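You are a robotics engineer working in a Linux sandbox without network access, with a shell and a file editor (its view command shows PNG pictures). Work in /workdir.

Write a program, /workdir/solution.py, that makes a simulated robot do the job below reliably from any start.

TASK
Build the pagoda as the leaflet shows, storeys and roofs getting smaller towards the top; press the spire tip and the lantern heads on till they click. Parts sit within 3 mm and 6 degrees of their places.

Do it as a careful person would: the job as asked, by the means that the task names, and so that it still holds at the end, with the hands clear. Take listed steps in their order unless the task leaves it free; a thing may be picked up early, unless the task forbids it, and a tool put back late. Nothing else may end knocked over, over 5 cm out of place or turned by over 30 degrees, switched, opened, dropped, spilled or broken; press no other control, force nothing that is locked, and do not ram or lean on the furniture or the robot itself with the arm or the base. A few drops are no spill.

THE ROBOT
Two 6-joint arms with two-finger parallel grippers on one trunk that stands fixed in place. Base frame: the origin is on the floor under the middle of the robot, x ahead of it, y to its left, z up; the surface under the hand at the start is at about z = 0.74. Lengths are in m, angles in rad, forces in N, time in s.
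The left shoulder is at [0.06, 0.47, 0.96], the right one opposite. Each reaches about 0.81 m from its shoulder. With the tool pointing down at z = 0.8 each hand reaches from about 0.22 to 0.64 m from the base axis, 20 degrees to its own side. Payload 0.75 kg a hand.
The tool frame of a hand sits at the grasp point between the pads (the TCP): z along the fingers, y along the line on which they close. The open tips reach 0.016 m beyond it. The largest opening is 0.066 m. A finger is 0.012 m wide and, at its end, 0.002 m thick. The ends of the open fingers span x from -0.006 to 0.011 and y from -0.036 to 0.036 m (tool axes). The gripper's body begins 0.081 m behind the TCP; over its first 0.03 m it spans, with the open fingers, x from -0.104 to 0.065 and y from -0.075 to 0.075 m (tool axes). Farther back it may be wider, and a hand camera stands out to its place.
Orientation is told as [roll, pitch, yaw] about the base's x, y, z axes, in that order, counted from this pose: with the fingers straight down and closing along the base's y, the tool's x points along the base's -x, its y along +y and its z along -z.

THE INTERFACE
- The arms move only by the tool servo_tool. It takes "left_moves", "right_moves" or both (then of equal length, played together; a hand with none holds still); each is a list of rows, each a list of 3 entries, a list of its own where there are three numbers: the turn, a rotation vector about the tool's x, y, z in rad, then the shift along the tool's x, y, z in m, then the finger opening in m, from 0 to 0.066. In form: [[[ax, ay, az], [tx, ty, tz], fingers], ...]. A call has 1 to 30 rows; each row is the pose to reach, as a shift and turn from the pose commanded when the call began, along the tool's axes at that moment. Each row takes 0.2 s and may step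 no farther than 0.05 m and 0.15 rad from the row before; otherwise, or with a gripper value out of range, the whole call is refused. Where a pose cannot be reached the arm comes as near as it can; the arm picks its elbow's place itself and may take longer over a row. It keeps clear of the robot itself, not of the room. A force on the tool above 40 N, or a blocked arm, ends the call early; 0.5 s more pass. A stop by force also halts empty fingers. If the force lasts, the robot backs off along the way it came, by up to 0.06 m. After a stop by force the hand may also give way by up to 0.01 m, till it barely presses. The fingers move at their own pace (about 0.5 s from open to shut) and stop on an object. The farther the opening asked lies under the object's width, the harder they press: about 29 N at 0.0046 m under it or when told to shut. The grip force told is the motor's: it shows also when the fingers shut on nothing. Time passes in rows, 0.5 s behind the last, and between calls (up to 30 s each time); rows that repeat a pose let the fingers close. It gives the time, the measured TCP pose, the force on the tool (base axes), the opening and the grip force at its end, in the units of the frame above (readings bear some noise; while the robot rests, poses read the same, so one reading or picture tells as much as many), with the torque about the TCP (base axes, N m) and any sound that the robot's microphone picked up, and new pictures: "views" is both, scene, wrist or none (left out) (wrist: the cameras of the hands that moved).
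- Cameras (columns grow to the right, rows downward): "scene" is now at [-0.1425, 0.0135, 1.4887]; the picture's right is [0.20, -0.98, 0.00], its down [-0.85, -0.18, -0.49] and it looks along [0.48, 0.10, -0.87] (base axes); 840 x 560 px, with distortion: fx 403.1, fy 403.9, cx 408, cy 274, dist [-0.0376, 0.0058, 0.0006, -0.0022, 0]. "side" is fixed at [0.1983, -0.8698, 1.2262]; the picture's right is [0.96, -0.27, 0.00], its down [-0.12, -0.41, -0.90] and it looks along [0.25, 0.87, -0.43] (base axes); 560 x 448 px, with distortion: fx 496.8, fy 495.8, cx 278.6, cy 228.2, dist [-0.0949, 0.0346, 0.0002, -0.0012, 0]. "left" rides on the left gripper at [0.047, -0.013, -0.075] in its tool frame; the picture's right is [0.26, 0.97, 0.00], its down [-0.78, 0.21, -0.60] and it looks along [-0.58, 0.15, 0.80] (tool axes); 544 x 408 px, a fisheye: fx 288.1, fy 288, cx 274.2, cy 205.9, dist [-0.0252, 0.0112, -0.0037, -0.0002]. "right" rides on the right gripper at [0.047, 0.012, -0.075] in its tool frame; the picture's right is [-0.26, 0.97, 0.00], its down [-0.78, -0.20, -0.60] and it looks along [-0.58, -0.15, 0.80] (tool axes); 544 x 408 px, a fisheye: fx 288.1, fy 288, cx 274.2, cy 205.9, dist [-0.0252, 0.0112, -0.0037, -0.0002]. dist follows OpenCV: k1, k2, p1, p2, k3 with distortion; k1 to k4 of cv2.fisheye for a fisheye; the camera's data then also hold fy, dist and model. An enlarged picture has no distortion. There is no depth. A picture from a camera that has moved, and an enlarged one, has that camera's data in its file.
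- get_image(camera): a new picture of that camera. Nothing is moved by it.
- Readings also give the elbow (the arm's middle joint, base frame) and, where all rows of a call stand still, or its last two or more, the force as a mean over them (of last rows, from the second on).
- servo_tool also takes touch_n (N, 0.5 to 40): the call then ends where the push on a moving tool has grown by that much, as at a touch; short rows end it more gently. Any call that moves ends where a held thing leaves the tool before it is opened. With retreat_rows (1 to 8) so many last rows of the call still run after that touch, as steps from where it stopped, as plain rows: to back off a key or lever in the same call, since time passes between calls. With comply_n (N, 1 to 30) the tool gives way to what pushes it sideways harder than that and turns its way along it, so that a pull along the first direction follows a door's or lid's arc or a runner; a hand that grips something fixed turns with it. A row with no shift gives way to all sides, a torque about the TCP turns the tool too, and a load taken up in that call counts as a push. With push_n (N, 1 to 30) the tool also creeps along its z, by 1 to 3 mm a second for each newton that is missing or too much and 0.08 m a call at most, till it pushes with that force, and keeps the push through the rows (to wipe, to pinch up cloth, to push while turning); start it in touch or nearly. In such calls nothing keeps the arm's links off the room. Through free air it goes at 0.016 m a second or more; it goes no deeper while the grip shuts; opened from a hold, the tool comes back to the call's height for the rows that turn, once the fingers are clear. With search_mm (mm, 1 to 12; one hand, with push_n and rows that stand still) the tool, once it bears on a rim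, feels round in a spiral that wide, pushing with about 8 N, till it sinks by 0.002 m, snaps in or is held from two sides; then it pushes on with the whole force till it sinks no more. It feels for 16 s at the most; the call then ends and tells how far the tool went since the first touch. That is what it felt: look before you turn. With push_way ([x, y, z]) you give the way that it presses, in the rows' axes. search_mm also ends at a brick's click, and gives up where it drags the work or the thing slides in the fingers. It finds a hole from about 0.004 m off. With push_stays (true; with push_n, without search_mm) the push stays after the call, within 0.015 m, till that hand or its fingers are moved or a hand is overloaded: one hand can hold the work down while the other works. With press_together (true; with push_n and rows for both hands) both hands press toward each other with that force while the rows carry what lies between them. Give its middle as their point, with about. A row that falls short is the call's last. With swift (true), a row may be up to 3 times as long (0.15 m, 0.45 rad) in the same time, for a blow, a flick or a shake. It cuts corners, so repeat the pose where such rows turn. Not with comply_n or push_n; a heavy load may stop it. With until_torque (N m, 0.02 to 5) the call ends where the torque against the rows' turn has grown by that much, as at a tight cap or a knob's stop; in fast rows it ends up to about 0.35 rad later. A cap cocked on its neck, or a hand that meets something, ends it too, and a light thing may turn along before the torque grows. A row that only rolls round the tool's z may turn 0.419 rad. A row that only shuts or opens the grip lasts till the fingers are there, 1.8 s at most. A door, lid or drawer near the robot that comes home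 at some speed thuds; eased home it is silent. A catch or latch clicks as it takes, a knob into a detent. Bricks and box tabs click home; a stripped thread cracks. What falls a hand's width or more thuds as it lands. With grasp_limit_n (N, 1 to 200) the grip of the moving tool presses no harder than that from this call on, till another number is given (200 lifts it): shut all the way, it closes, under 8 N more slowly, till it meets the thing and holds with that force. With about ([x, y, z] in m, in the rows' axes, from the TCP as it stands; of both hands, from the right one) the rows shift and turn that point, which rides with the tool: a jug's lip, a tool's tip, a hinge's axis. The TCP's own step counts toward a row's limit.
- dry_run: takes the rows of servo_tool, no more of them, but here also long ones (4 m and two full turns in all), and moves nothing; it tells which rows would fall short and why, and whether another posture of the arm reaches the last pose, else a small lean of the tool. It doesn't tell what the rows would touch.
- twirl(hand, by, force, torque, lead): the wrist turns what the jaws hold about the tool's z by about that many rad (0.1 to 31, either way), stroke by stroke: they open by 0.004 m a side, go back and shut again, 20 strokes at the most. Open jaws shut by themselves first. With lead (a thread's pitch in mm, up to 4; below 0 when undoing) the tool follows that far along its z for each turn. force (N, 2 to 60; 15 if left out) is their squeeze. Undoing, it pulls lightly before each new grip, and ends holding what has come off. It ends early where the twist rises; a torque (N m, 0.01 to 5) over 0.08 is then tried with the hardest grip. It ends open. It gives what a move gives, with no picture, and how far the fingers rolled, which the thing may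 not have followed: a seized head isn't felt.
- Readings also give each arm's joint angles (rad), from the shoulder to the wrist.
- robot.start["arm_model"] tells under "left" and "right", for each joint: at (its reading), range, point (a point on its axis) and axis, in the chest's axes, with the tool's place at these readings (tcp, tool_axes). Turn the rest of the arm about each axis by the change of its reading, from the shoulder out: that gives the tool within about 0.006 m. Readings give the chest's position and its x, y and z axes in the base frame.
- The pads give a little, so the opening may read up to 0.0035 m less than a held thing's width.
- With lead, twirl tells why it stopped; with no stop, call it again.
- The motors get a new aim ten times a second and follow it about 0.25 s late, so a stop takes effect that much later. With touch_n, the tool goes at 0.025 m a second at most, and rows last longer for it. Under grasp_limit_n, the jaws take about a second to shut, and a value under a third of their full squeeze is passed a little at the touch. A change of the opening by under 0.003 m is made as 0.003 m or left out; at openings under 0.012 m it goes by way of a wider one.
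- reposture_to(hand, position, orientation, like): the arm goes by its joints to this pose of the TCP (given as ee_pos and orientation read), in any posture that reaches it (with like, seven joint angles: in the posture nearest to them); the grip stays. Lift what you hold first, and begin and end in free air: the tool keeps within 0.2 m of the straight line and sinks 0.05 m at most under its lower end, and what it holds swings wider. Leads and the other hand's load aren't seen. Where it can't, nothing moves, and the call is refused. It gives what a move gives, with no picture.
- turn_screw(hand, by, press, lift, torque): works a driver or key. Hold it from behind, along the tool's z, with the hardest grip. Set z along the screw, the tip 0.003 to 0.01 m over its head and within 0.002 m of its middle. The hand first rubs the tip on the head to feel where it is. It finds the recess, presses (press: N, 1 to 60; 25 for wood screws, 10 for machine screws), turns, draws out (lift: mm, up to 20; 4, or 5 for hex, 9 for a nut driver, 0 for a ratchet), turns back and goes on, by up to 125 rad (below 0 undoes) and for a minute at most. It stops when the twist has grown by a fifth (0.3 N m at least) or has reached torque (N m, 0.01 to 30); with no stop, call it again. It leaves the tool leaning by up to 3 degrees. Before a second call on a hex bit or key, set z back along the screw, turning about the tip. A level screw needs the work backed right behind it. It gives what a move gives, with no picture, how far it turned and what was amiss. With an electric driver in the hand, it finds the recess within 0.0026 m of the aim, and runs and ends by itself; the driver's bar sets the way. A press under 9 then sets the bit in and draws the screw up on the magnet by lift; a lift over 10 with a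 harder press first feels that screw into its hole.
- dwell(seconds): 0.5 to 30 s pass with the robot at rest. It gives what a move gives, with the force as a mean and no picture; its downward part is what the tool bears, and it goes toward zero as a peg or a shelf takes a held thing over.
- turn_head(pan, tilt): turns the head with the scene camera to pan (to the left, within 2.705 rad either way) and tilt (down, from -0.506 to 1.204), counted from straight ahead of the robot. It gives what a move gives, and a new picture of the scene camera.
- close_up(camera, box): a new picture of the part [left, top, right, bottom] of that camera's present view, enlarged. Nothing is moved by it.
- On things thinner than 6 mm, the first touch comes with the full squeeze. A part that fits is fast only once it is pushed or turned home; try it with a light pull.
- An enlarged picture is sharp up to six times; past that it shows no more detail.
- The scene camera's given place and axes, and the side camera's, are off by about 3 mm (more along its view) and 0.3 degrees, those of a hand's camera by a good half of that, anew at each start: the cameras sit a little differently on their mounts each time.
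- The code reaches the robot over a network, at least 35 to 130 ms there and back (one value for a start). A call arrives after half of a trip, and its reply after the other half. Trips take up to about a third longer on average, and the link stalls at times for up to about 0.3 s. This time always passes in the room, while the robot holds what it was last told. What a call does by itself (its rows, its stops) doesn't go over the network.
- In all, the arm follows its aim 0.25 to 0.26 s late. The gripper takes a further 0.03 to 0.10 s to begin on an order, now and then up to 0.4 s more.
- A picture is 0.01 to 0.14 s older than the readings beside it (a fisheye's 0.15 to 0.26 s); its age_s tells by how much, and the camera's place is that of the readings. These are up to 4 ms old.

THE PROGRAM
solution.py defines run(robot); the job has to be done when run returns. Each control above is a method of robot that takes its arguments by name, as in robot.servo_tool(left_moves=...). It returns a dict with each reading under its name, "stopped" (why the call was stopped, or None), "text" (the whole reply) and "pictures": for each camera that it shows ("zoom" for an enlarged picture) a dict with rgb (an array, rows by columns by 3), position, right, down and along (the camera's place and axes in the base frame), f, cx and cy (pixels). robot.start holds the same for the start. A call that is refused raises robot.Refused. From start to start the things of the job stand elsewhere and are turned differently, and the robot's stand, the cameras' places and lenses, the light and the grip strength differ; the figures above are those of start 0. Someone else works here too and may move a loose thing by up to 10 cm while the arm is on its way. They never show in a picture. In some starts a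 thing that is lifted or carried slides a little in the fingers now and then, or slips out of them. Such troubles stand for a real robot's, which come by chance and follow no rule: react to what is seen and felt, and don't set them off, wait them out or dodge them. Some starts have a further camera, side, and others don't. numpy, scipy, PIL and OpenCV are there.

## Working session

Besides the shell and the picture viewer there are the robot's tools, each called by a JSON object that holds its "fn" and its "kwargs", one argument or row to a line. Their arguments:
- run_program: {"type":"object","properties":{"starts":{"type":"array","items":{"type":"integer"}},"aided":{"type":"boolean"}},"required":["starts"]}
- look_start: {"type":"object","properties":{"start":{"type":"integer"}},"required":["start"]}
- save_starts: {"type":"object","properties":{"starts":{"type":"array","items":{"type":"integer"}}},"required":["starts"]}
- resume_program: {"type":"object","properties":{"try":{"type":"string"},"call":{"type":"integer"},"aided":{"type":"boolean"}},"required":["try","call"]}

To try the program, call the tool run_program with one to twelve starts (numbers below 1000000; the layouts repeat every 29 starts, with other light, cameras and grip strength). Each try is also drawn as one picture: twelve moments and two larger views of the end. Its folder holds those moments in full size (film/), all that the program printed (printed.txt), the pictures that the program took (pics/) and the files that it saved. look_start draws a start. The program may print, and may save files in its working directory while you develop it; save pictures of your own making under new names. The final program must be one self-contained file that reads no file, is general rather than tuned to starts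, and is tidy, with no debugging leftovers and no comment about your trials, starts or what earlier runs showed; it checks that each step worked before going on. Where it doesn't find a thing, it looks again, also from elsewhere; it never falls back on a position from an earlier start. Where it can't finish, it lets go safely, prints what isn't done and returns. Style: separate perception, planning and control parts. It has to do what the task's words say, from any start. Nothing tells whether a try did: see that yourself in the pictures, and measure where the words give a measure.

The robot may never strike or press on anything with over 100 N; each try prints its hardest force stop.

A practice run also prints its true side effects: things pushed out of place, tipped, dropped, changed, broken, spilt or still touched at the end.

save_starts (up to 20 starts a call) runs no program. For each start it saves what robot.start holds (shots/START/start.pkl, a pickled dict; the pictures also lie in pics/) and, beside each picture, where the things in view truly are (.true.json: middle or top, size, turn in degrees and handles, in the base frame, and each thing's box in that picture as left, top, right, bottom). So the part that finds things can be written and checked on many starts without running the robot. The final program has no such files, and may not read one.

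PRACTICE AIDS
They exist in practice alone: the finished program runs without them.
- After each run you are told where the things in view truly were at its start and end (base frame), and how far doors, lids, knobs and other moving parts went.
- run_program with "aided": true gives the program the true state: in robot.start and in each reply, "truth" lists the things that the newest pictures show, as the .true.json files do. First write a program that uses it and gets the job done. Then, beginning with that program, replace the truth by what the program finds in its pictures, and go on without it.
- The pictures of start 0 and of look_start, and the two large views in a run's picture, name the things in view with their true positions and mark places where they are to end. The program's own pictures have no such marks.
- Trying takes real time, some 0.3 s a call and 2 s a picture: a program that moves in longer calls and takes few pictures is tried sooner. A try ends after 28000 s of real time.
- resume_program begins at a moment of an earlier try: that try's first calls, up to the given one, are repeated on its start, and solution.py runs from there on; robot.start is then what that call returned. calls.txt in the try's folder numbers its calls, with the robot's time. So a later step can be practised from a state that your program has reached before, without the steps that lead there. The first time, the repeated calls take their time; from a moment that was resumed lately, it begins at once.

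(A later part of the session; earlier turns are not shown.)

```bash
cd /workdir && cat src/s2_perception.py && cat src/s1_models.py
```

```text
# ======================================================================================================
# Perception
# ======================================================================================================

TABLE = 0.74
# Hues as (log red/green, log green/blue) against the base's stone platform, with their tolerances.
HUES = {"stone": (0, -0.01, 0.07, 0.06), "grass": (-0.11, 0.29, 0.07, 0.09), "tray": (0.04, 0.10, 0.06, 0.05),
        "slate": (-0.04, -0.10, 0.08, 0.09), "red": (1.0, 0.55, 0.28, 0.35), "gold": (0.18, 0.8, 0.17, 0.3),
        "paper": (0, -0.05, 0.08, 0.08), "wood": (0.175, 0.172, 0.06, 0.06)}


def given_pose(picture):
    u, _, v = np.linalg.svd(np.stack([picture["right"], picture["down"], picture["along"]], 1))
    pose = shift(*picture["position"])
    pose[:3, :3] = u @ v
    return pose


def mosaic(tiles):
    """Joins enlarged pictures of one camera into one picture."""
    f = np.mean([tile["f"] for tile in tiles])
    starts = np.array([[-tile["cx"], -tile["cy"]] for tile in tiles]) * [[f / tile["f"]] for tile in tiles]
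    ends = starts + [np.array(tile["rgb"].shape[1::-1]) * f / tile["f"] for tile in tiles]
    origin, size = starts.min(0), tuple(int(n) for n in ends.max(0) - starts.min(0))
    total, weight = np.zeros(size[::-1] + (3,), np.float32), np.zeros(size[::-1], np.float32)
    for tile, start in zip(tiles, starts):
        warp = np.c_[np.eye(2) * f / tile["f"], start - origin]
        fade = np.outer(*[np.minimum(np.arange(n), np.arange(n)[::-1]) for n in tile["rgb"].shape[:2]])
        total += cv2.warpAffine((tile["rgb"] * fade[..., None]).astype(np.float32), warp, size)
        weight += cv2.warpAffine(fade.astype(np.float32), warp, size)
    total /= weight[..., None] + 1e-3
    return dict(tiles[0], rgb=cv2.convertScaleAbs(total), f=f, fy=f, cx=-origin[0], cy=-origin[1])


def lookup(image, pixels):
    pixels = pixels.astype(np.float32)
    return cv2.remap(image, pixels[..., 0], pixels[..., 1], cv2.INTER_LINEAR, borderMode=cv2.BORDER_REPLICATE)


class View:
    """A picture with its lens. All poses that meet a view are given in its camera's axes."""

    def __init__(self, camera, picture):
        self.camera, self.rgb = camera, np.ascontiguousarray(picture["rgb"], np.uint8)
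        self.focal = np.array([picture["f"], picture.get("fy", picture["f"])])
        self.middle = np.array([picture["cx"], picture["cy"]])
        self.dist, self.fisheye = picture.get("dist"), picture.get("model") == "fisheye"
        self.size = np.array(self.rgb.shape[1::-1])
        self.image = cv2.GaussianBlur(np.sqrt(self.rgb.astype(np.float32) + 10), (0, 0), 0.7)
        self.glare = (cv2.GaussianBlur(self.rgb.min(2), (0, 0), 2) > 240).astype(np.uint8)
        self._grain = {}

    def pixels(self, points):
        flat, depth, k = points[..., :2], np.maximum(points[..., 2:], 1e-4), self.dist
        if self.fisheye:
            off = norm(flat, axis=-1, keepdims=True) + 1e-12
            angle = np.arctan2(off, depth)
            flat = flat / off * angle * np.polyval([k[3], k[2], k[1], k[0], 1], angle ** 2)
        else:
            flat = flat / depth
            if k is not None:
                r2, skew = (flat ** 2).sum(-1, keepdims=True), np.array([k[3], k[2]])
                flat = flat * (np.polyval([k[4], k[1], k[0], 1], r2) + 2 * (flat @ skew)[..., None]) + r2 * skew
        return self.middle + self.focal * flat

    def shows(self, points, border=5):
        pixels = self.pixels(points)
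        return ((pixels > border) & (pixels < self.size - border)).all(-1) & (
            points[..., 2] > 0.55 * norm(points, axis=-1))

    def grain(self, blur):
        """Edge direction as a doubled angle, scaled by how distinct the edge is, and blurred."""
        level = int(np.clip(round(np.log2(blur + 1e-9)), 0, 4))
        if not self._grain:
            xx = yy = xy = 0
            for channel in range(3):
                gx, gy = (cv2.Sobel(self.image[..., channel], -1, dx, 1 - dx, scale=1 / 8) for dx in (1, 0))
                xx, yy, xy = xx + gx * gx, yy + gy * gy, xy + gx * gy
            self._grain[0] = np.dstack([xx - yy, 2 * xy]) / (xx + yy + 0.15 ** 2)[..., None]
        if level not in self._grain:
            self._grain[level] = cv2.GaussianBlur(self._grain[0], (0, 0), 0.7 * 2 ** level)
        return self._grain[level]

    def hues(self):
        return -np.diff(np.log(cv2.GaussianBlur(self.rgb.astype(np.float32), (0, 0), 1.0) + 4), axis=2)


class Outline:
    """The visible edge samples of a shape at a pose: their pixels, normals, and motion per step of the pose."""

    def __init__(self, view, shape, pose, screens):
        eye = invert(pose)[:3, 3]
        points, tangents = shape.outline(eye, view.focal[0] * MM > 5 * norm(eye))
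        keep = ~shape.hides(eye, points)
        self.total = keep.sum()
        seen = apply(pose, points)
        keep &= view.shows(seen) & (lookup(view.glare, view.pixels(seen)[None])[0] == 0)
        for other, other_pose, grow in screens:
            there = invert(other_pose) @ pose
            keep[keep] = ~other.hides(spot(there, eye), apply(there, points[keep]), grow)
        keep &= norm(np.cross(seen, tangents @ pose[:3, :3].T), axis=1) > 0.15 * norm(seen, axis=1)
        self.points, seen = points[keep], seen[keep]
        self.pixels = view.pixels(seen)
        slide = np.stack([view.pixels(seen + pose[:3, k] * 1e-5) - self.pixels for k in range(3)], -1) / 1e-5
        self.motion = np.concatenate([slide, np.cross(self.points[:, None], slide)], -1)
        along = np.einsum("nij,nj->ni", slide, tangents[keep])
        self.normals = along[:, ::-1] * [-1, 1] / norm(along, axis=1, keepdims=True)
        self.scale = view.focal[0] / norm(seen, axis=1)

    def __len__(self):
        return len(self.points)

    def support(self, view, pixels, blur):
        """How well edges of the picture run through these places of the samples, from -1 to 1."""
        x, y = self.normals.T
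        return (lookup(view.grain(blur), pixels) * np.c_[x * x - y * y, 2 * x * y].astype(np.float32)).sum(-1)

    def nearby_edges(self, view, reach):
        """Offsets along the normals and strengths of the four strongest edges near each sample."""
        steps = np.arange(-reach - 1.5, reach + 1.6, 0.5)
        across = self.pixels[:, None] + steps[:, None] * self.normals[:, None]
        sideways = self.normals[:, None, ::-1] * [-1, 1]
        profile = sum(lookup(view.image, across + k * sideways) for k in (-2, -1, 0, 1, 2)) / 5
        slope = norm(profile[:, 4:] - profile[:, :-4], axis=2) / 2
        before, here, after = slope[:, :-2], slope[:, 1:-1], slope[:, 2:]
        strength = np.where((here > before) & (here >= after), here, 0)
        offset = steps[3:-3] + 0.25 * (before - after) / np.minimum(before - 2 * here + after, -1e-6)
        best = np.argsort(-strength, 1)[:, :4]
        return np.take_along_axis(offset, best, 1), np.take_along_axis(strength, best, 1)


@dataclass
class Match:
    pose: np.ndarray
    information: np.ndarray
    support: float
    visible: float
    count: int
    surprise: float

    @property
    def evidence(self):
        return (self.support - 0.35) * self.count


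def guesses(view, shape, pose, cov, screens, keep, count=1500):
    """The most promising poses near a pose, each with its support and its accuracy in pixels."""
    outline = Outline(view, shape, pose, screens)
    if len(outline) < 10:
        return []
    draws = np.random.default_rng(0).standard_normal((count, 6)) * np.linspace(0, 1, count)[:, None] ** 0.15
    steps = 1.3 * draws @ np.linalg.cholesky(cov + 1e-14 * np.eye(6)).T
    moved = (steps @ outline.motion.reshape(-1, 6).T).reshape(count, -1, 2)
    across = (moved * outline.normals).sum(-1)
    blur = max(1.0, 0.13 * across.std())
    scores = outline.support(view, outline.pixels + moved, blur).mean(1) - 0.002 * (draws ** 2).sum(1)
    found = []
    while len(found) < keep and scores.max() > -1:
        best = scores.argmax()
        found.append((scores[best], pose @ twist(steps[best]), blur))
        scores[((across - across[best]) ** 2).mean(1) < (2 * blur) ** 2] = -1
    return found


def refine(view, shape, pose, prior, cov, screens, blur):
    """Pulls the shape's edges onto those of the picture, from coarse to fine."""
    stiffness = np.linalg.inv(cov + 1e-14 * np.eye(6))
    for width in (2 * blur + 1, 1.2 * blur + 0.5, 0.6 * blur + 0.5, 0.2 * blur + 0.7, 0.7):
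        outline = Outline(view, shape, pose, screens)
        if len(outline) < 10:
            return None
        width = np.maximum(width, 0.1 * MM * outline.scale)
        offset, strength = outline.nearby_edges(view, np.ceil(2.5 * width.max()))
        slope = np.einsum("ni,nij->nj", outline.normals, outline.motion)
        error, step = untwist(invert(prior) @ pose), np.zeros(6)
        for _ in range(4):
            miss = offset - (slope @ step)[:, None]
            belief = strength ** 2 / (strength ** 2 + 0.06) * np.exp(-(miss / width[:, None]) ** 2 / 2)
            weight = belief / (belief.sum(1, keepdims=True) + 0.15) / (2 * width[:, None]) ** 2
            information = slope.T @ (slope * weight.sum(1, keepdims=True))
            step += np.linalg.solve(information + stiffness,
                                    slope.T @ (weight * miss).sum(1) - stiffness @ (error + step))
        pose = pose @ twist(step)
    support = outline.support(view, (outline.pixels + outline.motion @ step)[None], 1).mean()
    return Match(pose, information, support, len(outline) / outline.total, len(outline),
                 (error + step) @ stiffness @ (error + step))


def best_match(view, shape, prior, cov, screens, tries=4):
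    matches = [refine(view, shape, pose, prior, cov, screens, blur)
               for _, pose, blur in guesses(view, shape, prior, cov, screens, tries)]
    return max(filter(None, matches), key=lambda match: match.support - 0.004 * match.surprise, default=None)


def upside_down(view, width, pose):
    """Whether the door that a storey at this pose shows has its white lintel below."""
    face = max(pose @ spin(2, np.arange(4) * np.pi / 2), key=lambda each: each[:3, 1] @ each[:3, 3])
    door = np.array([[[x * width, -width / 2, z * MM] for x in (-0.05, 0, 0.05)] for z in range(3, 22)])
    light = lookup(view.rgb, view.pixels(apply(face, door)))[..., 1].mean(1)
    return light[-6:].max() < min(0.6 * light[:6].max(), 2.2 * np.median(light))


class Belief:
    """A Kalman filter over a tree of poses: arms, cameras and things, each given relative to its parent.

    The six states of an arm are the errors of its joint readings; all other nodes have a small step as state.
    """

    def __init__(self):
        self.parent, self.local, self.slot = {}, {}, {}
        self.readings, self.offsets = {}, {}
        self.cov = np.zeros((0, 0))

    def put(self, name, parent, local, cov):
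        """Sets a node anew, independent of all others."""
        if name not in self.slot:
            self.slot[name] = slice(len(self.cov), len(self.cov) + 6)
            self.cov = np.pad(self.cov, (0, 6))
        self.parent[name], self.local[name], slot = parent, local, self.slot[name]
        self.cov[slot], self.cov[:, slot] = 0, 0
        self.cov[slot, slot] = cov

    def saved(self):
        return dict(self.local), {side: offsets.copy() for side, offsets in self.offsets.items()}, self.cov.copy()

    def restore(self, saved):
        self.local, self.offsets, self.cov = saved

    def read_joints(self, side, q):
        self.readings[side] = q
        self.local[f"{side} arm"] = forward(side, q + self.offsets.setdefault(side, np.zeros(6)))

    def pose(self, name):
        return np.eye(4) if name is None else self.pose(self.parent[name]) @ self.local[name]

    def _jacobian(self, name):
        if name is None:
            return np.zeros((6, len(self.cov)))
        jacobian = adjoint(invert(self.local[name])) @ self._jacobian(self.parent[name])
        jacobian[:, self.slot[name]] = np.eye(6)
        if name.endswith(" arm"):
            side = name.split()[0]
            jacobian[:, self.slot[name]] = np.kron(np.eye(2), self.local[name][:3, :3].T) @ arm_jacobian(
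                side, self.readings[side] + self.offsets[side])
        return jacobian

    def relative(self, origin, name):
        """The pose of one node in the axes of another, and how it depends on the states."""
        pose = invert(self.pose(origin)) @ self.pose(name)
        return pose, self._jacobian(name) - adjoint(invert(pose)) @ self._jacobian(origin)

    def uncertainty(self, origin, name):
        jacobian = self.relative(origin, name)[1]
        return jacobian @ self.cov @ jacobian.T

    def loosen(self, name, cov):
        self.cov[self.slot[name], self.slot[name]] += cov

    def fade(self, name, share, cov):
        """Lets a node return towards the identity, and its covariance towards cov."""
        self.local[name] = twist(share * untwist(self.local[name]))
        self.cov[self.slot[name]] *= share
        self.cov[:, self.slot[name]] *= share
        self.loosen(name, (1 - share ** 2) * cov)

    def attach(self, name, parent):
        """Hands a node over to another parent without moving it."""
        self.local[name], jacobian = self.relative(parent, name)
        self.parent[name] = parent
        self.cov[self.slot[name]] = jacobian @ self.cov
        self.cov[:, self.slot[name]] = self.cov @ jacobian.T

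    def absorb(self, jacobian, prior_cov, step, information):
        """Takes in a look at one relative pose, which moved it by step and added that information."""
        gain = self.cov @ jacobian.T @ np.linalg.inv(prior_cov)
        learnt = prior_cov - np.linalg.inv(np.linalg.inv(prior_cov) + information)
        self.cov -= gain @ learnt @ gain.T
        self.cov = (self.cov + self.cov.T) / 2
        change = gain @ step
        for name, slot in self.slot.items():
            if name.endswith(" arm"):
                side = name.split()[0]
                self.offsets[side] += change[slot]
                self.read_joints(side, self.readings[side])
            else:
                self.local[name] = self.local[name] @ twist(change[slot])

    def constrain(self, origin, name, pose, cov):
        """Takes in that a node is at this pose relative to another, within cov."""
        now, jacobian = self.relative(origin, name)
        prior_cov = jacobian @ self.cov @ jacobian.T + 1e-12 * np.eye(6)
        step = prior_cov @ np.linalg.solve(prior_cov + cov, untwist(invert(now) @ pose))
        self.absorb(jacobian, prior_cov, step, np.linalg.inv(cov))


def peaks(places, scores, spacing, count):
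    """The best places, no two of them nearer than a spacing."""
    found = []
    while len(scores) and len(found) < count:
        found.append(places[scores.argmax()])
        apart = norm(places - found[-1], axis=1) > spacing
        places, scores = places[apart], scores[apart]
    return found
< truncated lines 304-322 >
...olids that fill it.

    Its details are a shape of faint edges, which only an enlarged picture from near by shows.
    """

    def __init__(self, details=None):
        self.points, self.tangents, self.corners = np.zeros((3, 0, 3))
        self.cones, self.solids, self.pieces, self.details = [], [], [], details

    def _add(self, points, tangents):
        self.points = np.vstack([self.points, points * MM])
        self.tangents = np.vstack([self.tangents, np.broadcast_to(tangents, points.shape)])

    def line(self, a, b, count=None):
        a, b = np.array(a, float), np.array(b, float)
        count = count or int(np.clip(1.3 * np.sqrt(norm(b - a)), 2, 24))
        share = 0.05 + 0.9 * (np.arange(count)[:, None] + 0.5) / count
        self._add(a + share * (b - a), (b - a) / norm(b - a))

    def loop(self, corners):
        for a, b in zip(corners, np.roll(corners, -1, 0)):
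            self.line(a, b)

    def circle(self, radius, z, x=0.0, y=0.0):
        angle = np.linspace(0, 2 * np.pi, int(10 + 2 * radius), endpoint=False)
        cos, sin = np.cos(angle), np.sin(angle)
        self._add(np.c_[x + radius * cos, y + radius * sin, z + 0 * cos], np.c_[-sin, cos, 0 * cos])
        return self

    def solid(self, *corners):
        corners = np.vstack(corners) * MM
        self.solids.append(np.unique(ConvexHull(corners).equations.round(7), axis=0))
        self.pieces.append(corners)
        self.corners = np.vstack(self.pieces)
        return self

    def block(self, low, high):
        self.loop(low)
        self.loop(high)
        for a, b in zip(low, high):
            self.line(a, b)
        return self.solid(low, high)

    def lathe(self, *profile, rims=None, x=0.0, y=0.0):
        """A turned body from (radius, height) pairs; rims lists the pairs that are sharp edges."""
        angle = np.arange(16) * np.pi / 8
        for index, (radius, z) in enumerate(profile):
            if rims is None or index in rims:
                self.circle(radius, z, x, y)
        for low, high in zip(profile, profile[1:]):
            self.cones.append(np.r_[low, high, x, y] * MM)
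            self.solid(*[np.c_[x + 0.99 * r * np.cos(angle), y + 0.99 * r * np.sin(angle), z + 0 * angle]
                         for r, z in (low, high)])
        return self

    def peg(self, z, y=0.0):
        low, neck, top = (rectangle(w, w, z + h, y) for w, h in ((23.7, 0), (23.7, 7.5), (21.3, 10)))
        self.block(low, neck).loop(top)
        return self.solid(neck, top)

    @property
    def centre(self):
        return (self.corners.min(0) + self.corners.max(0)) / 2

    @property
    def radius(self):
        return norm(self.corners - self.centre, axis=1).max()

    def outline(self, eye, detailed=False):
        """Edge samples and their directions, with the outlines of round faces as seen from the eye."""
        edges = [self, self.details] if detailed and self.details else [self]
        points, tangents = [each.points for each in edges], [each.tangents for each in edges]
        for r0, z0, r1, z1, x, y in self.cones:
            cosine = (r0 + (r1 - r0) / (z1 - z0) * (eye[2] - z0)) / (norm(eye[:2] - [x, y]) + 1e-9)
            count = int(2 + (z1 - z0) / 0.0025)
            share = (np.arange(count)[:, None] + 0.5) / count
            for sign in (-1, 1) if abs(cosine) < 1 else ():
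                angle = np.arctan2(eye[1] - y, eye[0] - x) + sign * np.arccos(cosine)
                a, b = (np.array([x + r * np.cos(angle), y + r * np.sin(angle), z]) for r, z in ((r0, z0), (r1, z1)))
                points.append(a + share * (b - a))
                tangents.append(np.tile((b - a) / norm(b - a), (count, 1)))
        return np.vstack(points), np.vstack(tangents)

    def hides(self, eye, points, grow=-0.1 * MM):
        """Which points lie behind this shape, seen from the eye."""
        hidden = np.zeros(len(points), bool)
        for planes in self.solids:
            near = planes[:, :3] @ eye + planes[:, 3] - grow
            far = points @ planes[:, :3].T + planes[:, 3] - grow
            crossing = near / (near - far + 1e-12)
            enter = np.where(near > 0, np.where(far > 0, 2, crossing), 0).max(1)
            leave = np.where((near <= 0) & (far > 0), crossing, 1).min(1)
            hidden |= enter < leave
        return hidden

    def distance(self, points):
        """A lower bound on the distance of points from this shape; below zero inside it."""
        return np.min([(points @ planes[:, :3].T + planes[:, 3]).max(-1) for planes in self.solids], 0)


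def base_shape():
    shape = Shape().block(rectangle(166, 176, 4), rectangle(166, 176, 14))
    shape.solid(rectangle(170, 180, 0), rectangle(170, 180, 4)).loop(rectangle(170, 180, 4))
    shape.block(rectangle(84, 84, 14, 25), rectangle(84, 84, 30, 25)).peg(30, 25)
    shape.loop(rectangle(32.8, 24.8, 14, -30.5))
    for x in (-62, 62):
        shape.circle(6.4, 14, x, -68)
    return shape


def stairs_shape():
    shape = Shape()
    shape.loop(rectangle(32, 24, 0))
    for sign in (-1, 1):
        top = np.array([[16, -12, 21], [16, 12, 31], [12, 12, 31], [12, -12, 21]]) * [sign, 1, 1]
        shape.solid(top, top * [1, 1, 0]).loop(top)
        for corner in top[:2]:
            shape.line(corner, corner * [1, 1, 0])
    for step in range(4):
        y, z = 6 * step - 12, 14 + 4 * step
        shape.line([-12, y, z], [12, y, z])
        shape.line([-12, y + 6, z], [12, y + 6, z])
        shape.solid(*[rectangle(24, 12 - y, height, (12 + y) / 2) for height in (0, z)])
    return shape


def storey_shape(width):
    shape = Shape().block(rectangle(width, width, 0), rectangle(width, width, 24))
    for z in (0, 24):
        shape.loop(rectangle(24.7, 24.7, z))
    for quarter in spin(2, np.arange(4) * np.pi / 2):
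        for a, b in ((0.19, 0.43), (-0.19, -0.43)):
            window = [[x * width, -width / 2, z] for x, z in ((a, 3.3), (b, 3.3), (b, 19.3), (a, 19.3))]
            for corner, following in zip(window, np.roll(window, -1, 0)):
                shape.line(spot(quarter, corner), spot(quarter, following), 3)
    return shape


def roof_shape(width, top):
    shape, along = Shape(), np.linspace(-1, 1, 11)
    eave = np.c_[along * width / 2, np.full(11, -width / 2), 12 + 4.2 * abs(along) ** 3]
    for edge in apply(spin(2, np.arange(4) * np.pi / 2), eave):
        for a, b in zip(edge, edge[1:]):
            shape.line(a, b, 2)
    shape.solid(rectangle(width - 1, width - 1, 8), rectangle(width - 1, width - 1, 11.5), rectangle(23, 23, 21.5))
    shape.solid(rectangle(23.7, 23.7, 0), rectangle(23.7, 23.7, 8))
    if top:
        shape.lathe((12, 22), (12, 38)).circle(4.3, 38)
        return shape
    return shape.peg(22)


def tray_shape(length, width, holders=()):
    shape = Shape().solid(rectangle(length, width, 0), rectangle(length, width, 6))
    for inset, z in ((0, 0), (0, 9.6), (7, 9.6), (7, 6)):
        shape.loop(rectangle(length - inset, width - inset, z))
    for sign in (-1, 1):
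        shape.solid(*[rectangle(length, 3.5, z, y=sign * (width - 3.5) / 2) for z in (6, 9.6)])
        shape.solid(*[rectangle(3.5, width, z, x=sign * (length - 3.5) / 2) for z in (6, 9.6)])
    for x, y, radius, bore, top in holders:
        shape.lathe((radius, 6), (radius, top), x=x, y=y).circle(bore, top, x, y)
    return shape


def leaflet_shape():
    shape = Shape()
    face = np.array([[x, y, z] for x, z, side in ((-74, 3, 1), (74, 260, -1)) for y in (-210 * side, 210 * side)])
    shape.loop(face)
    return shape.solid(face, face * [1, 1, 0])


def finger_point(sign, opening, x, z, outward=0.0):
    return [x, sign * (opening / MM / 2 - 0.16 + 0.096 * (16 - z) + outward), z]


def hand_shape(opening):
    """The gripper in the tool's axes. Only the fingers have edges: they calibrate the hand camera."""
    shape = Shape()
    for sign in (-1, 1):
        toe, heel, back, front, toe_out, heel_out, back_out, front_out, eye, eye_back, eye_front = (
            finger_point(sign, opening, *where) for where in (
                (9.1, 15.5), (-0.8, 15.5), (-24, -50), (20, -40), (9.1, 15.5, 1.6), (-0.8, 15.5, 1.6),
                (-24, -50, 22), (20, -40, 20.7), (2.55, -3.6), (-15.8, -55), (13.1, -42)))
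        for a, b in ((toe, heel), (heel, back), (toe, front), (toe_out, front_out), (eye, eye_back),
                     (eye, eye_front)):
            shape.line(a, b)
        shape.solid(toe, heel, back, front, toe_out, heel_out, back_out, front_out)
        shape.solid(*[finger_point(sign, opening, x, z, outward) for outward in (0, 22) for x, z in (
            (20, -41), (29, -50), (30, -58), (22, -82), (-18, -82), (-26, -55))])
    shape.solid(rectangle(60, 150, -82), rectangle(70, 150, -115))
    shape.solid(rectangle(50, 46, -83, x=-80), rectangle(90, 46, -150, x=-60))
    return shape.solid(rectangle(60, 50, -115), rectangle(60, 50, -220))


def hand_probes(opening):
    """Balls (x, y, z, radius) that cover the gripper, with a safety margin that grows away from the tips."""
    balls = []
    for sign, z in itertools.product((-1, 1), (15.5, 11, 6, 0, -8, -18, -30, -42, -55, -70)):
        rise = 15.5 - max(z, -50)
        for x in np.linspace(-0.8 - 0.355 * rise, 9.1 + 0.2 * rise + 7 * (z < -45), 3):
            balls += [finger_point(sign, opening, x, z, outward) + [0.05 * rise]
                      for outward in (0, min(1.6 + 0.35 * rise, 22))]
    balls += [[x, y, -98, 22] for x in (-17, 17) for y in (-60, -30, 0, 30, 60)]
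    balls += [[53, y, -83, 19] for y in (-10, 10)] + [[-80, 0, -108, 36], [-55, 0, -128, 32]]
    balls += [[0, 0, z, 42] for z in (-135, -170, -205)]
    return np.array(balls) * MM


def grips(heights, depth, quarter=0):
    """Tool poses on a part: all leans about the closing line, camera to either side, at several heights."""
    return np.array([spin(2, quarter * np.pi / 2) @ shift(z=height * MM) @ spin(1, lean * DEG) @ TOOL_DOWN
                     @ shift(-3.6 * MM, 0, (depth - 15.5) * MM)
                     for height in heights for lean in range(-165, 181, 15)])


def resting(shape, *attitudes):
    """Poses in which the shape lies on the plane z = 0, with its centre over the origin."""
    return [shift(*-spot(pose, shape.centre)[:2], -apply(pose, shape.corners)[:, 2].min()) @ pose
            for pose in attitudes]


@dataclass(eq=False)
class Kind:
    """A type of thing. Its first `usual` rests are those it is normally found in; it is pressed on at `knob`.

    It may be off level by about `wobble` degrees on the floor, and by `play` degrees in its seat.
    A `reversible` thing has the same shape at both ends; a `slender` one doesn't stand free.
    A fit with less support than `faintest` isn't believed.
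    """
    shape: Shape
    colours: tuple
    folds: int = 1
    width: float = 0.0
    grips: np.ndarray = None
    attitudes: tuple = (np.eye(4),)
    usual: int = 1
    wobble: float = 0.2
    play: float = 0.4
    knob: float = 0.0
    reversible: bool = False
    slender: bool = False
    faintest: float = 0.4
    rests: list = field(init=False)
    turns: np.ndarray = field(init=False)

    def __post_init__(self):
        self.rests = resting(self.shape, *self.attitudes)
        self.turns = spin(2, np.arange(self.folds) * 2 * np.pi / self.folds)

    def headings(self, rest):
        """The turns about the upright, in even steps, that make a difference to a thing in this rest."""
        return spin(2, np.arange(ROUND // self.folds if abs(rest[2, 2]) > 0.99 else ROUND) * 2 * np.pi / ROUND)

    def tumbles(self, steepest):
        """Attitudes in even steps, up to a tilt, that make a difference to this thing."""
        return np.array([spin(2, way) @ spin(1, tilt) @ spin(2, turn - way)
                         for tilt in np.arange(0, min(steepest, 90 if self.reversible else 180) + 1, 18) * DEG
                         for way in np.linspace(0, 2 * np.pi, int(1.5 + 19 * np.sin(tilt)), endpoint=False)
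                         for turn in np.arange(0, 359 / self.folds, 22.5) * DEG])

    def about_middle(self, slide, turn):
        """Covariance of a thing that may be shifted, and turned about its middle, in any direction."""
        carry = adjoint(shift(*self.shape.centre))
        return carry @ spread(slide, slide, slide, turn, turn, turn) @ carry.T

    def looseness(self, rest, slide):
        """Covariance of a thing at rest whose place along the floor is known to so many millimetres."""
        carry = adjoint(invert(rest))
        return carry @ spread(slide, slide, 0.2 + 0.7 * self.wobble, self.wobble, self.wobble, 5) @ carry.T


ROUND = 24
HOLDERS = ((-115, -35, 12, 6.8, 15), (-115, 20, 12, 6.8, 15), (30, -90, 10, 4.9, 20))
UPRIGHT, LYING, UPSIDE_DOWN = spin(1, np.array([0, 90, 180]) * DEG)
KINDS = {
    "base": Kind(base_shape(), ("grass", "stone"), wobble=0.05),
    "leaflet": Kind(leaflet_shape(), ("paper",)),
    "roof tray": Kind(tray_shape(340, 270), ("tray",), 2),
    "parts tray": Kind(tray_shape(320, 260, HOLDERS), ("tray",)),
    "stairs": Kind(stairs_shape(), ("stone",), 1, 0.032,
                   np.vstack([grips((19, 21), 3.5, 1), grips((19, 21), 3.5, 3)])),
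    "post": Kind(Shape().lathe((6, 0), (6, 30)).lathe((3.5, 30), (3.5, 37.5), (2.5, 39), rims=(0, 2)),
                 ("stone",), ROUND, 0.012, np.vstack([grips((24,), 5), grips((23,), 2.5)]), (UPRIGHT, LYING),
                 play=2.2, faintest=0.28),
    "head": Kind(Shape().lathe((10.5, 0), (10.5, 11.5), rims=(0,)).circle(10.6, 4.6).circle(10.6, 8.6)
                 .lathe((12.45, 11.45), (12.45, 13), (3, 19), (2, 23)), ("stone", "gold"), ROUND, 0.025,
                 grips((8, 10, 12), 5), (UPRIGHT, spin(1, 80 * DEG), spin(1, 136 * DEG)), knob=19),
    "spire": Kind(Shape().lathe((2.8, 0), (4, 2), (4, 60), (2.8, 62), rims=(0, 3)), ("gold",), ROUND,
                  0.008, np.vstack([grips((28, 50), 6), grips((36,), 2.5)]), (UPRIGHT, LYING), wobble=1.5,
                  play=1.4, reversible=True, slender=True),
    "ring": Kind(Shape().lathe((11.5, 0), (11.5, 12)).circle(4.45, 0).circle(4.45, 12).circle(11.7, 4.5)
                 .circle(11.7, 7.5), ("gold",), ROUND, 0.023, grips((6.3, 8, 9.5), 3.5), (UPRIGHT, LYING),
                 play=1.0, reversible=True),
    "tip": Kind(Shape(Shape().circle(4, 19).circle(1, 24)).lathe((9, 0), (9, 13), (4, 19), (1, 24), rims=(0, 1))
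                .circle(4, 0), ("gold",), ROUND, 0.018, grips((8, 10), 4), (LYING, UPRIGHT, spin(1, 126 * DEG)), 3,
                wobble=0.8, knob=19.5, faintest=0.36),
}
for level in range(5):
    KINDS[f"storey {level + 1}"] = Kind(storey_shape(56 - 5 * level), ("red",), 4, (56 - 5 * level) * MM,
                                        grips((13,), 6), (UPRIGHT, LYING, UPSIDE_DOWN), reversible=True)
    KINDS[f"roof {level + 1}"] = Kind(roof_shape(112 - 10 * level, level == 4), ("slate",), 4, 0.0237,
                                      grips((31.5,), 6) if level == 4 else grips((27.5, 29, 30.5), 3.5), wobble=2.5)
```

```bash
cd /workdir && cat src/s6_job.py
```

```text
# ======================================================================================================
# The job
# ======================================================================================================

EVERYTHING = sum(SEARCH_ORDER, ())
MOST_FAILURES, MOST_TURNS = 9, 32
ENGAGED = 0.0073  # at this height above its seat, a part that clicks is past the chamfer of its pin
BUCKLING = 15 * DEG  # pressed at a greater lean, such a part levers its support out of the socket


def leeway(kind, across, upright):
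    """How exactly a part is to be placed, along and about the base's axes."""
    return np.array([across * MM, across * MM, upright * MM, DEG, DEG, (4 if kind.folds == ROUND else 0.5) * DEG])


class Builder:
    """Works through the leaflet: finds each part, brings it to its seat, and checks that it sits."""

    def __init__(self, robot):
        self.rig = Rig(robot)
        self.world, self.arms, self.steps = self.rig.world, self.rig.arms, leaflet_steps()
        self.failures, self.turns = Counter(), Counter()
        self.tried, self.waiting = set(), {}
        self.unsure, self.regrip, self.skew = False, False, 0.0

    def build(self):
        self.attempt(self.begin)
        while self.next_step():
            while step := self.next_step():
                self.turns[step.part] += 1
                if not self.attempt(self.advance, step):
                    self.failures[step.part] += 1
                    self.regrip = True
                if self.unsure or self.rig.thudded:
                    self.attempt(self.recover)
            self.attempt(self.recover)

    def attempt(self, action, *arguments):
        try:
            action(*arguments)
        except Trouble as trouble:
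            print(f"Trouble: {trouble}.")
            self.unsure = True
            return False
        return True

    def next_step(self):
        """The first step that is neither done, nor given up, nor behind one that was."""
        blocked = set()
        for step in self.steps:
            if step.part not in self.world.seated:
                if (self.failures[step.part] < MOST_FAILURES and self.turns[step.part] < MOST_TURNS
                        and step.below not in blocked):
                    return step
                blocked.add(step.part)
        return None

    def finish(self):
        """Lets go of what is still held, clears the hands away and tells how the job stands."""
        for side in SIDES:
            self.attempt(self.let_go, side)
            self.attempt(self.park, side)
        undone = [step.part for step in self.steps if step.part not in self.world.seated]
        print("Not done: " + ", ".join(undone) + "." if undone else "The pagoda is built.")

    # ---- Looking ----

    def begin(self):
        for side in SIDES:
            self.world.calibrate(self.rig.views[side])
            self.arms[side].relax()
            self.park(side)
        picture = self.rig.call("turn_head", pan=0.15, tilt=0.9)["pictures"]["scene"]
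        self.world.belief.local["scene"] = given_pose(picture)
        self.rig.views["scene"] = View("scene", picture)
        self.world.find_table(self.rig.views["scene"])
        self.world.detect(self.rig.views["scene"], ["base", "leaflet"])
        self.survey()

    def park(self, side):
        """Takes an arm out of the way; one that holds a part waits over the place it took it from."""
        goal = self.waiting[side] if self.world.held(side) else PARKED[side]
        if abs(self.world.joints(side) - goal).max() > 0.15:
            self.arms[side].travel(goal)

    def survey(self):
        """Checks all things in an enlarged picture of the table, and searches for those that have gone."""
        world = self.world
        (near, right), (far, left) = world.table
        corners = np.array([[x, y, TABLE] for x in (near, min(far, near + 0.65)) for y in (right, left)])
        view = self.rig.close_up("scene", corners, 3, 2)
        if "base" in world.things and not world.observe(view, "base", doubtful=True):
            world.relocate_base(view)
        for _ in range(6):
            gone = self.forget(world.update(view)[1])
            for step in self.steps:
                if step.part in self.tried - world.things and {"base", step.below} <= world.things:
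                    pin = mouth(world, step) if step.clicks else None
                    if world.suppose(view, step.part, raised(seat_pose(world, step), 0.003), pin):
                        self.judge(step)
            if not gone:
                break
        world.detect(view, EVERYTHING)
        self.unsure = self.rig.thudded = False

    def forget(self, missing):
        """Drops the missing things from the world, but none that is held or bears another."""
        bearing = {name for step in self.steps if self.world.mounted(step.part) for name in (step.support, step.below)}
        gone = missing - bearing - {"base"} - {self.world.held(side) for side in SIDES}
        self.world.things -= gone
        self.world.seated -= gone
        return gone

    def recover(self):
        for side, arm in self.arms.items():
            name = self.world.held(side)
            arm.relax()
            if name and not self.holds(side, name):
                self.give_up_hold(arm, name)
            self.park(side)
        self.survey()

    def give_up_hold(self, arm, name):
        """A part has slipped. If the fingers have caught some end of it, they set it back; else they rise from it."""
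        try:
            if self.world.opening[arm.side] > 0.002:
                self.set_back(arm, name)
        finally:
            self.world.belief.attach(name, None)
            self.world.things.remove(name)
            self.skew = 0.0
        arm.line(raised(arm.tool, HOVER))

    def search(self, step):
        """Looks for a part from above with the hands' cameras, on its seat as well as on the table."""
        world, name = self.world, step.part
        around = world.pose(name if name in world.belief.slot else "scene")[:3, 3]
        for side, tool in lookouts(world, around)[:12]:
            self.park(SIDES[side == "left"])
            self.arms[side].grip = 0.066
            self.arms[side].travel(inverse(side, tool))
            view = self.rig.picture(side)
            world.update(view)
            world.detect(view, [name, "base"])
            if {name, "base"} <= world.things:
                return
        world.mirages.clear()
        self.failures[name] += 2
        raise Trouble(f"the {name} can't be found")

    def look(self, side, *needed):
        """Looks with a hand's camera. A needed part that lies otherwise than believed is taken in as it lies."""
        world, view = self.world, self.rig.picture(side)
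        seen, missing = world.update(view, doubtful=needed)
        self.unsure |= any(world.loose(name) and name not in FIXTURES for name in missing)
        for name in sorted(set(needed) - seen):
            if world.loose(name) and name != "base" and not world.reconsider(view, name):
                world.dismiss(name)
            raise Trouble(f"the {name} isn't as it was")

    def look_closely(self, side, name, below, pin=None):
        """An enlarged look at a small part and at what lies under it. On a pin, the part may lean far over."""
        world, kind = self.world, kind_of(name)
        if kind.shape.radius < 0.035:
            points = np.vstack([apply(raised(world.pose(name), -drop), kind.shape.corners) for drop in (0, below)])
            view = self.rig.close_up(side, points)
            world.update(view, doubtful={name} - world.seated)
            if kind.knob and pin is not None:
                world.reconsider(view, name, pin)

    def holds(self, side, name):
        return -0.004 < self.world.opening[side] - kind_of(name).width < 0.002 + 0.04 * abs(self.skew)

    # ---- Handling ----

    def advance(self, step):
        """Does the next thing that brings a part nearer to its seat."""
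        world, name = self.world, step.part
        self.rig.task = name
        for side in SIDES:
            if world.held(side) not in (None, name):
                return self.let_go(side)
        if not {name, "base"} <= world.things:
            return self.search(step)
        if name in self.tried and step.clicks and world.loose(name) and self.on_pin(step):
            world.belief.attach(name, "base")
        if world.mounted(name):
            askew = self.misfit(step)[2] > BUCKLING and name not in self.rig.clicked
            hold = righting_hold(world, step) if askew else None
            return self.straighten(step, hold) if hold else self.press_home(step)
        route = plan(world, self.steps, step, wary=self.failures[name] > 0 if world.loose(name) else self.regrip)
        if route is None:
            if world.loose(name):
                world.dismiss(name)
            for side in SIDES:
                self.let_go(side)
            raise Trouble(f"no grip brings the {name} to its seat")
        return self.follow(route)

    def follow(self, route):
        take, put, last = route.first_leg()
        self.park(SIDES[put.side == "left"])
        if take:
            return self.pick(route.name, take, route.skew)
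        return self.mount(route.step, put) if last else self.put_down(route.name, put)

    def pick(self, name, hold, skew):
        """Takes a part up. A skewed grip isn't good enough to mount with, nor one on a tumbled part that clicks."""
        world, arm, kind = self.world, self.arms[hold.side], kind_of(name)
        tumbled = all(abs(rest[2, 2] - world.pose(name)[2, 2]) > 0.3 for rest in kind.rests[:kind.usual])
        if self.take_hold(name, hold, skew):
            self.regrip = bool(skew or tumbled and kind.knob)
            arm.line(raised(arm.tool, HOVER))
            if skew:
                world.belief.loosen(name, world.on_floor(name, 3, 3, 1, 2, 2, abs(skew) / DEG))
                self.look(arm.side, name)

    def take_hold(self, name, hold, skew=0.0):
        """Closes the fingers on a part, unless it turns out to lie otherwise. Tells whether it is held."""
        world, arm, kind = self.world, self.arms[hold.side], kind_of(name)
        grip = invert(world.pose(name)) @ hold.pose @ hold.grip

        def tool(back):
            return world.pose(name) @ grip @ shift(z=-back)

        back = standoff(kind, grip)
        arm.grip = hold.opening
        arm.travel(inverse(arm.side, tool(back)))
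        for _ in range(3):
            self.look(arm.side, name)
            if self.failures[name] and world.reconsider(self.rig.views[arm.side], name):
                return False
            if norm(arm.error(tool(back), PINCH)[:3]) < 0.008:
                break
            arm.line(tool(back))
        above = back - 0.026
        arm.line(tool(above + 0.008))
        self.look(arm.side, name)
        arm.approach(tool(above), PINCH, tool(0)[:3, 2], leeway(kind, 1.0, 2.0))
        for _ in range(3):
            arm.step(arm.reading_for(tool(0)))
            if (abs(arm.error(tool(0), PINCH)) < leeway(kind, 1.5, 1.2) * [1, 1, 1, 2, 2, 3]).all():
                break
        arm.relax()
        arm.fingers(*np.arange(hold.opening - 0.004, kind.width - 0.005, -0.004), 0, 0)
        self.skew = skew
        if not self.holds(arm.side, name):
            self.skew = 0.0
            arm.fingers(hold.opening)
            arm.line(tool(back))
            raise Trouble(f"the fingers didn't close on the {name}")
        world.grasp(arm.side, name, grip)
        self.rig.clicked.discard(name)
        self.waiting[arm.side] = inverse(arm.side, raised(arm.tool, HOVER))
        return True

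    def release(self, arm, name, opening):
        grip, self.skew = invert(self.world.belief.local[name]), 0.0
        arm.relax()
        self.world.belief.attach(name, None)
        arm.fingers(*np.arange(self.world.opening[arm.side] + 0.001, opening, 0.004), opening)
        arm.line(arm.tool @ shift(z=-standoff(kind_of(name), grip)), stride=0.006)

    def let_go(self, side):
        """Sets a held part down on a free place or, failing that, where it was taken from."""
        arm, name = self.arms[side], self.world.held(side)
        for step in self.steps:
            if step.part == name:
                route = Route(self.world, step, aside=True, wary=True)
                if not (route.legs and self.attempt(self.follow, route)) and self.world.held(side):
                    self.set_back(arm, name)

    def set_back(self, arm, name):
        self.park(arm.side)
        arm.lower(raised(arm.tool, -2 * HOVER), PINCH, TOUCH)
        self.release(arm, name, min(self.world.opening[arm.side] + 0.008, 0.066))

    def put_down(self, name, hold):
        world, arm = self.world, self.arms[hold.side]
        pose = hold.pose @ hold.grip @ world.belief.local[name]

        def tool(height):
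            return raised(pose, height) @ invert(world.belief.local[name])

        arm.travel(inverse(arm.side, tool(HOVER)))
        if self.attempt(self.look, arm.side, name):
            arm.line(tool(0.007))
        arm.lower(tool(-0.008), PINCH, TOUCH)
        self.release(arm, name, hold.opening)
        world.rest_on_floor(name)
        self.unsure |= self.regrip
        self.look(arm.side, name)

    def mount(self, step, hold):
        """Sets the held part into or onto its seat and lets go."""
        world, arm, name, kind = self.world, self.arms[hold.side], step.part, kind_of(step.part)
        turn, outward = hold.grip @ world.belief.local[name], -step.slant * world.pose("base")[:3, 1]

        def tool(height, aside=(0, 0)):
            way = np.r_[aside, height] + outward * max(0, height - step.depth - 0.002)
            return shift(*way) @ seat_pose(world, step) @ turn @ invert(world.belief.local[name])

        self.loosen_pin(step)
        hover = step.depth + 0.02
        arm.travel(inverse(arm.side, viewpoint(world, self.rig.views[arm.side], tool(hover), step)))
        self.look(arm.side, name, step.below)
        self.look_closely(arm.side, step.support, 0)
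        arm.line(tool(hover), tool(step.depth + 0.01))
        self.tried.add(name)
        for attempt in range(8):
            self.look(arm.side, name)
            self.look_closely(arm.side, name, 0.02)
            if norm(arm.error(tool(0), PINCH)[3:]) > 20 * DEG:
                break
            foot, spiral = world.belief.local[name][:3, 3], np.array([np.cos(2.4 * attempt), np.sin(2.4 * attempt)])
            lean, plumb = lean_offset(world, step), plumb_offset(world, step)
            aside = lean + 0.4 * plumb + 0.45 * MM * np.sqrt(attempt) * spiral
            if attempt and step.clicks:
                # A part that may be on its pin stays low: lifted farther, it would pull its support out.
                arm.step(arm.reading_for(tool(step.depth + 0.002, aside)))
            else:
                arm.approach(tool(step.depth + (0.0045 if step.clicks else 0.002), aside), foot,
                             -(UP + outward) / norm(UP + outward), leeway(kind, 0.4, 1))
            if step.clicks:
                inside = (arm.lower(tool(-0.004, aside), foot, 7, 0.003) < ENGAGED + 0.004
                          and self.push_on(arm, step, tool(MM, aside - lean)) > (0.85 - 0.035 * attempt) * PIN_INSIDE)
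            elif inside := arm.lower(tool(step.depth - 0.0055, aside), foot, 7) < 0.0015:
                arm.lower(tool(0.0, aside - lean + 0.6 * plumb), foot, 7)
            if inside:
                self.release(arm, name, hold.opening)
                return self.check_seat(arm.side, step)
            arm.step(arm.reading_for(raised(arm.tool, 0.004 if step.clicks else 0.008)))
        arm.line(raised(arm.tool, 0.02))
        raise Trouble(f"the {name} doesn't go on")

    def push_on(self, arm, step, goal):
        """Pushes a held part onto its pin, harder if it hardly holds there. Tells how deep the pin is inside."""
        world, name = self.world, step.part
        for force in (SLIPPING, SLIPPING + 3, SLIPPING + 6):
            self.attempt(arm.press, goal, world.belief.local[name][:3, 3], force)
            if name in self.rig.clicked:
                return step.depth
            world.belief.loosen(name, world.in_hand(name, 1, 0.2, 1, 1, 3, 1))
            self.look_closely(arm.side, name, 0.01, mouth(world, step))
            depth = spot(invert(world.pose(name)), mouth(world, step))[2]
            if not 0.5 < depth / PIN_INSIDE < 1.1 or self.misfit(step)[2] > BUCKLING / 2:
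                break
        return depth

    def straighten(self, step, hold):
        """Takes a part that leans far over on its pin, turns it upright there and pushes it on anew."""
        world, arm, name = self.world, self.arms[hold.side], step.part

        def tool():
            return righted_pose(world, step) @ invert(world.belief.local[name])

        self.park(SIDES[hold.side == "left"])
        if self.take_hold(name, hold):
            arm.line(tool())
            self.loosen_pin(step)
            self.attempt(self.look, arm.side, name)
            self.look_closely(arm.side, name, 0.01, mouth(world, step))
            arm.line(tool())
            self.push_on(arm, step, raised(tool(), PIN_INSIDE + MM - step.depth))
            self.release(arm, name, hold.opening)
            self.check_seat(arm.side, step)

    def check_seat(self, side, step):
        world, name = self.world, step.part
        world.belief.attach(name, "base")
        self.loosen_pin(step)
        if name in self.rig.clicked:
            world.belief.local[name] = invert(world.pose("base")) @ seat_pose(world, step)
        world.belief.loosen(name, spread(1, 1, 1 if name in self.rig.clicked else 2, 3, 3, 1))
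        seen = world.update(self.rig.picture(side), doubtful=[name])[0]
        if name not in seen and not world.reconsider(self.rig.views[side], name):
            world.things.remove(name)
            raise Trouble(f"the {name} isn't on its seat")
        self.look_closely(side, name, 0, mouth(world, step))
        self.judge(step)
        if not world.mounted(name):
            raise Trouble(f"the {name} doesn't sit right")

    def misfit(self, step):
        """How far a part is aside of and above its seat, and by what angle it leans."""
        pose = invert(seat_pose(self.world, step)) @ self.world.pose(step.part)
        return norm(pose[:2, 3]), pose[2, 3], np.arccos(min(pose[2, 2], 1))

    def on_pin(self, step):
        aside, height, tilt = self.misfit(step)
        return aside < 0.012 and -0.004 < height < step.depth + 0.001 and tilt < 45 * DEG

    def judge(self, step):
        """Takes a part as seated, as still to be pressed, or as one that has to be set in anew."""
        name, clicked, (aside, height, tilt) = step.part, step.part in self.rig.clicked, self.misfit(step)
        share = 0.75 if self.failures[name] < 2 else 1.0
        if (max(height / 0.004, tilt / (6 * DEG)) < share and aside < 0.003 * (share if step.clicks else 1)
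                and (clicked or not step.clicks)):
            self.take_as_seated(step)
        elif not (step.clicks and self.on_pin(step)):
            self.world.belief.attach(name, None)

    def take_as_seated(self, step):
        seat, quantum = seat_pose(self.world, step), 2 * np.pi / kind_of(step.part).folds
        turn = invert(seat) @ self.world.pose(step.part)
        yaw = round(np.arctan2(turn[1, 0], turn[0, 0]) / quantum) * quantum
        self.world.seat(step.part, step.support, seat @ spin(2, yaw))

    def loosen_pin(self, step):
        """A post or the spire may have come to lean any way within its play, and all that sits on it goes along."""
        for other in self.steps if kind_of(step.support).folds == ROUND else ():
            if other.part in self.world.seated and step.support in (other.part, other.support):
                self.take_as_seated(other)

    def press_home(self, step):
        """Takes the knob of a part on its pin between the fingers, which sets it straight, and presses on it."""
        world, name = self.world, step.part
        holds = pressing_holds(world, step)
        if not holds:
            raise Trouble(f"no hand can press on the {name}")
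        hold = holds[self.failures[name] // 2 % len(holds)]
        arm = self.arms[hold.side]

        def tool(height):
            return raised(pressing_pose(world, step), height) @ hold.grip

        self.park(SIDES[hold.side == "left"])
        arm.grip = hold.opening
        arm.travel(inverse(arm.side, tool(0.022)))
        self.look(arm.side, name)
        self.look_closely(arm.side, name, 0.01, mouth(world, step))
        arm.line(tool(0.009))
        point = spot(invert(hold.grip), (kind_of(name).knob + 1) * MM * UP)
        arm.approach(tool(0), point, -UP, leeway(kind_of(name), 0.6, 1))
        arm.relax()
        arm.fingers(0.016, 0.011, 0.0065, 0.0065)
        goal = shift(*seat_pose(world, step)[:3, 3] - 0.003 * UP) @ hold.grip
        along = np.cross(goal[:3, 1], UP)
        astray = (tool(0) - goal)[:3, 3] @ along
        self.attempt(arm.press, shift(*along * (astray - np.clip(astray, -MM, MM))) @ goal, point, HARDEST)
        arm.relax()
        arm.fingers(0.011, 0.015, hold.opening)
        arm.line(raised(arm.tool, 0.025), stride=0.006)
        self.check_seat(arm.side, step)
        if name not in world.seated:
            raise Trouble(f"the {name} " + ("leans" if name in self.rig.clicked else "didn't click"))


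def run(robot):
    builder = Builder(robot)
    try:
        builder.build()
    finally:
        builder.finish()
```

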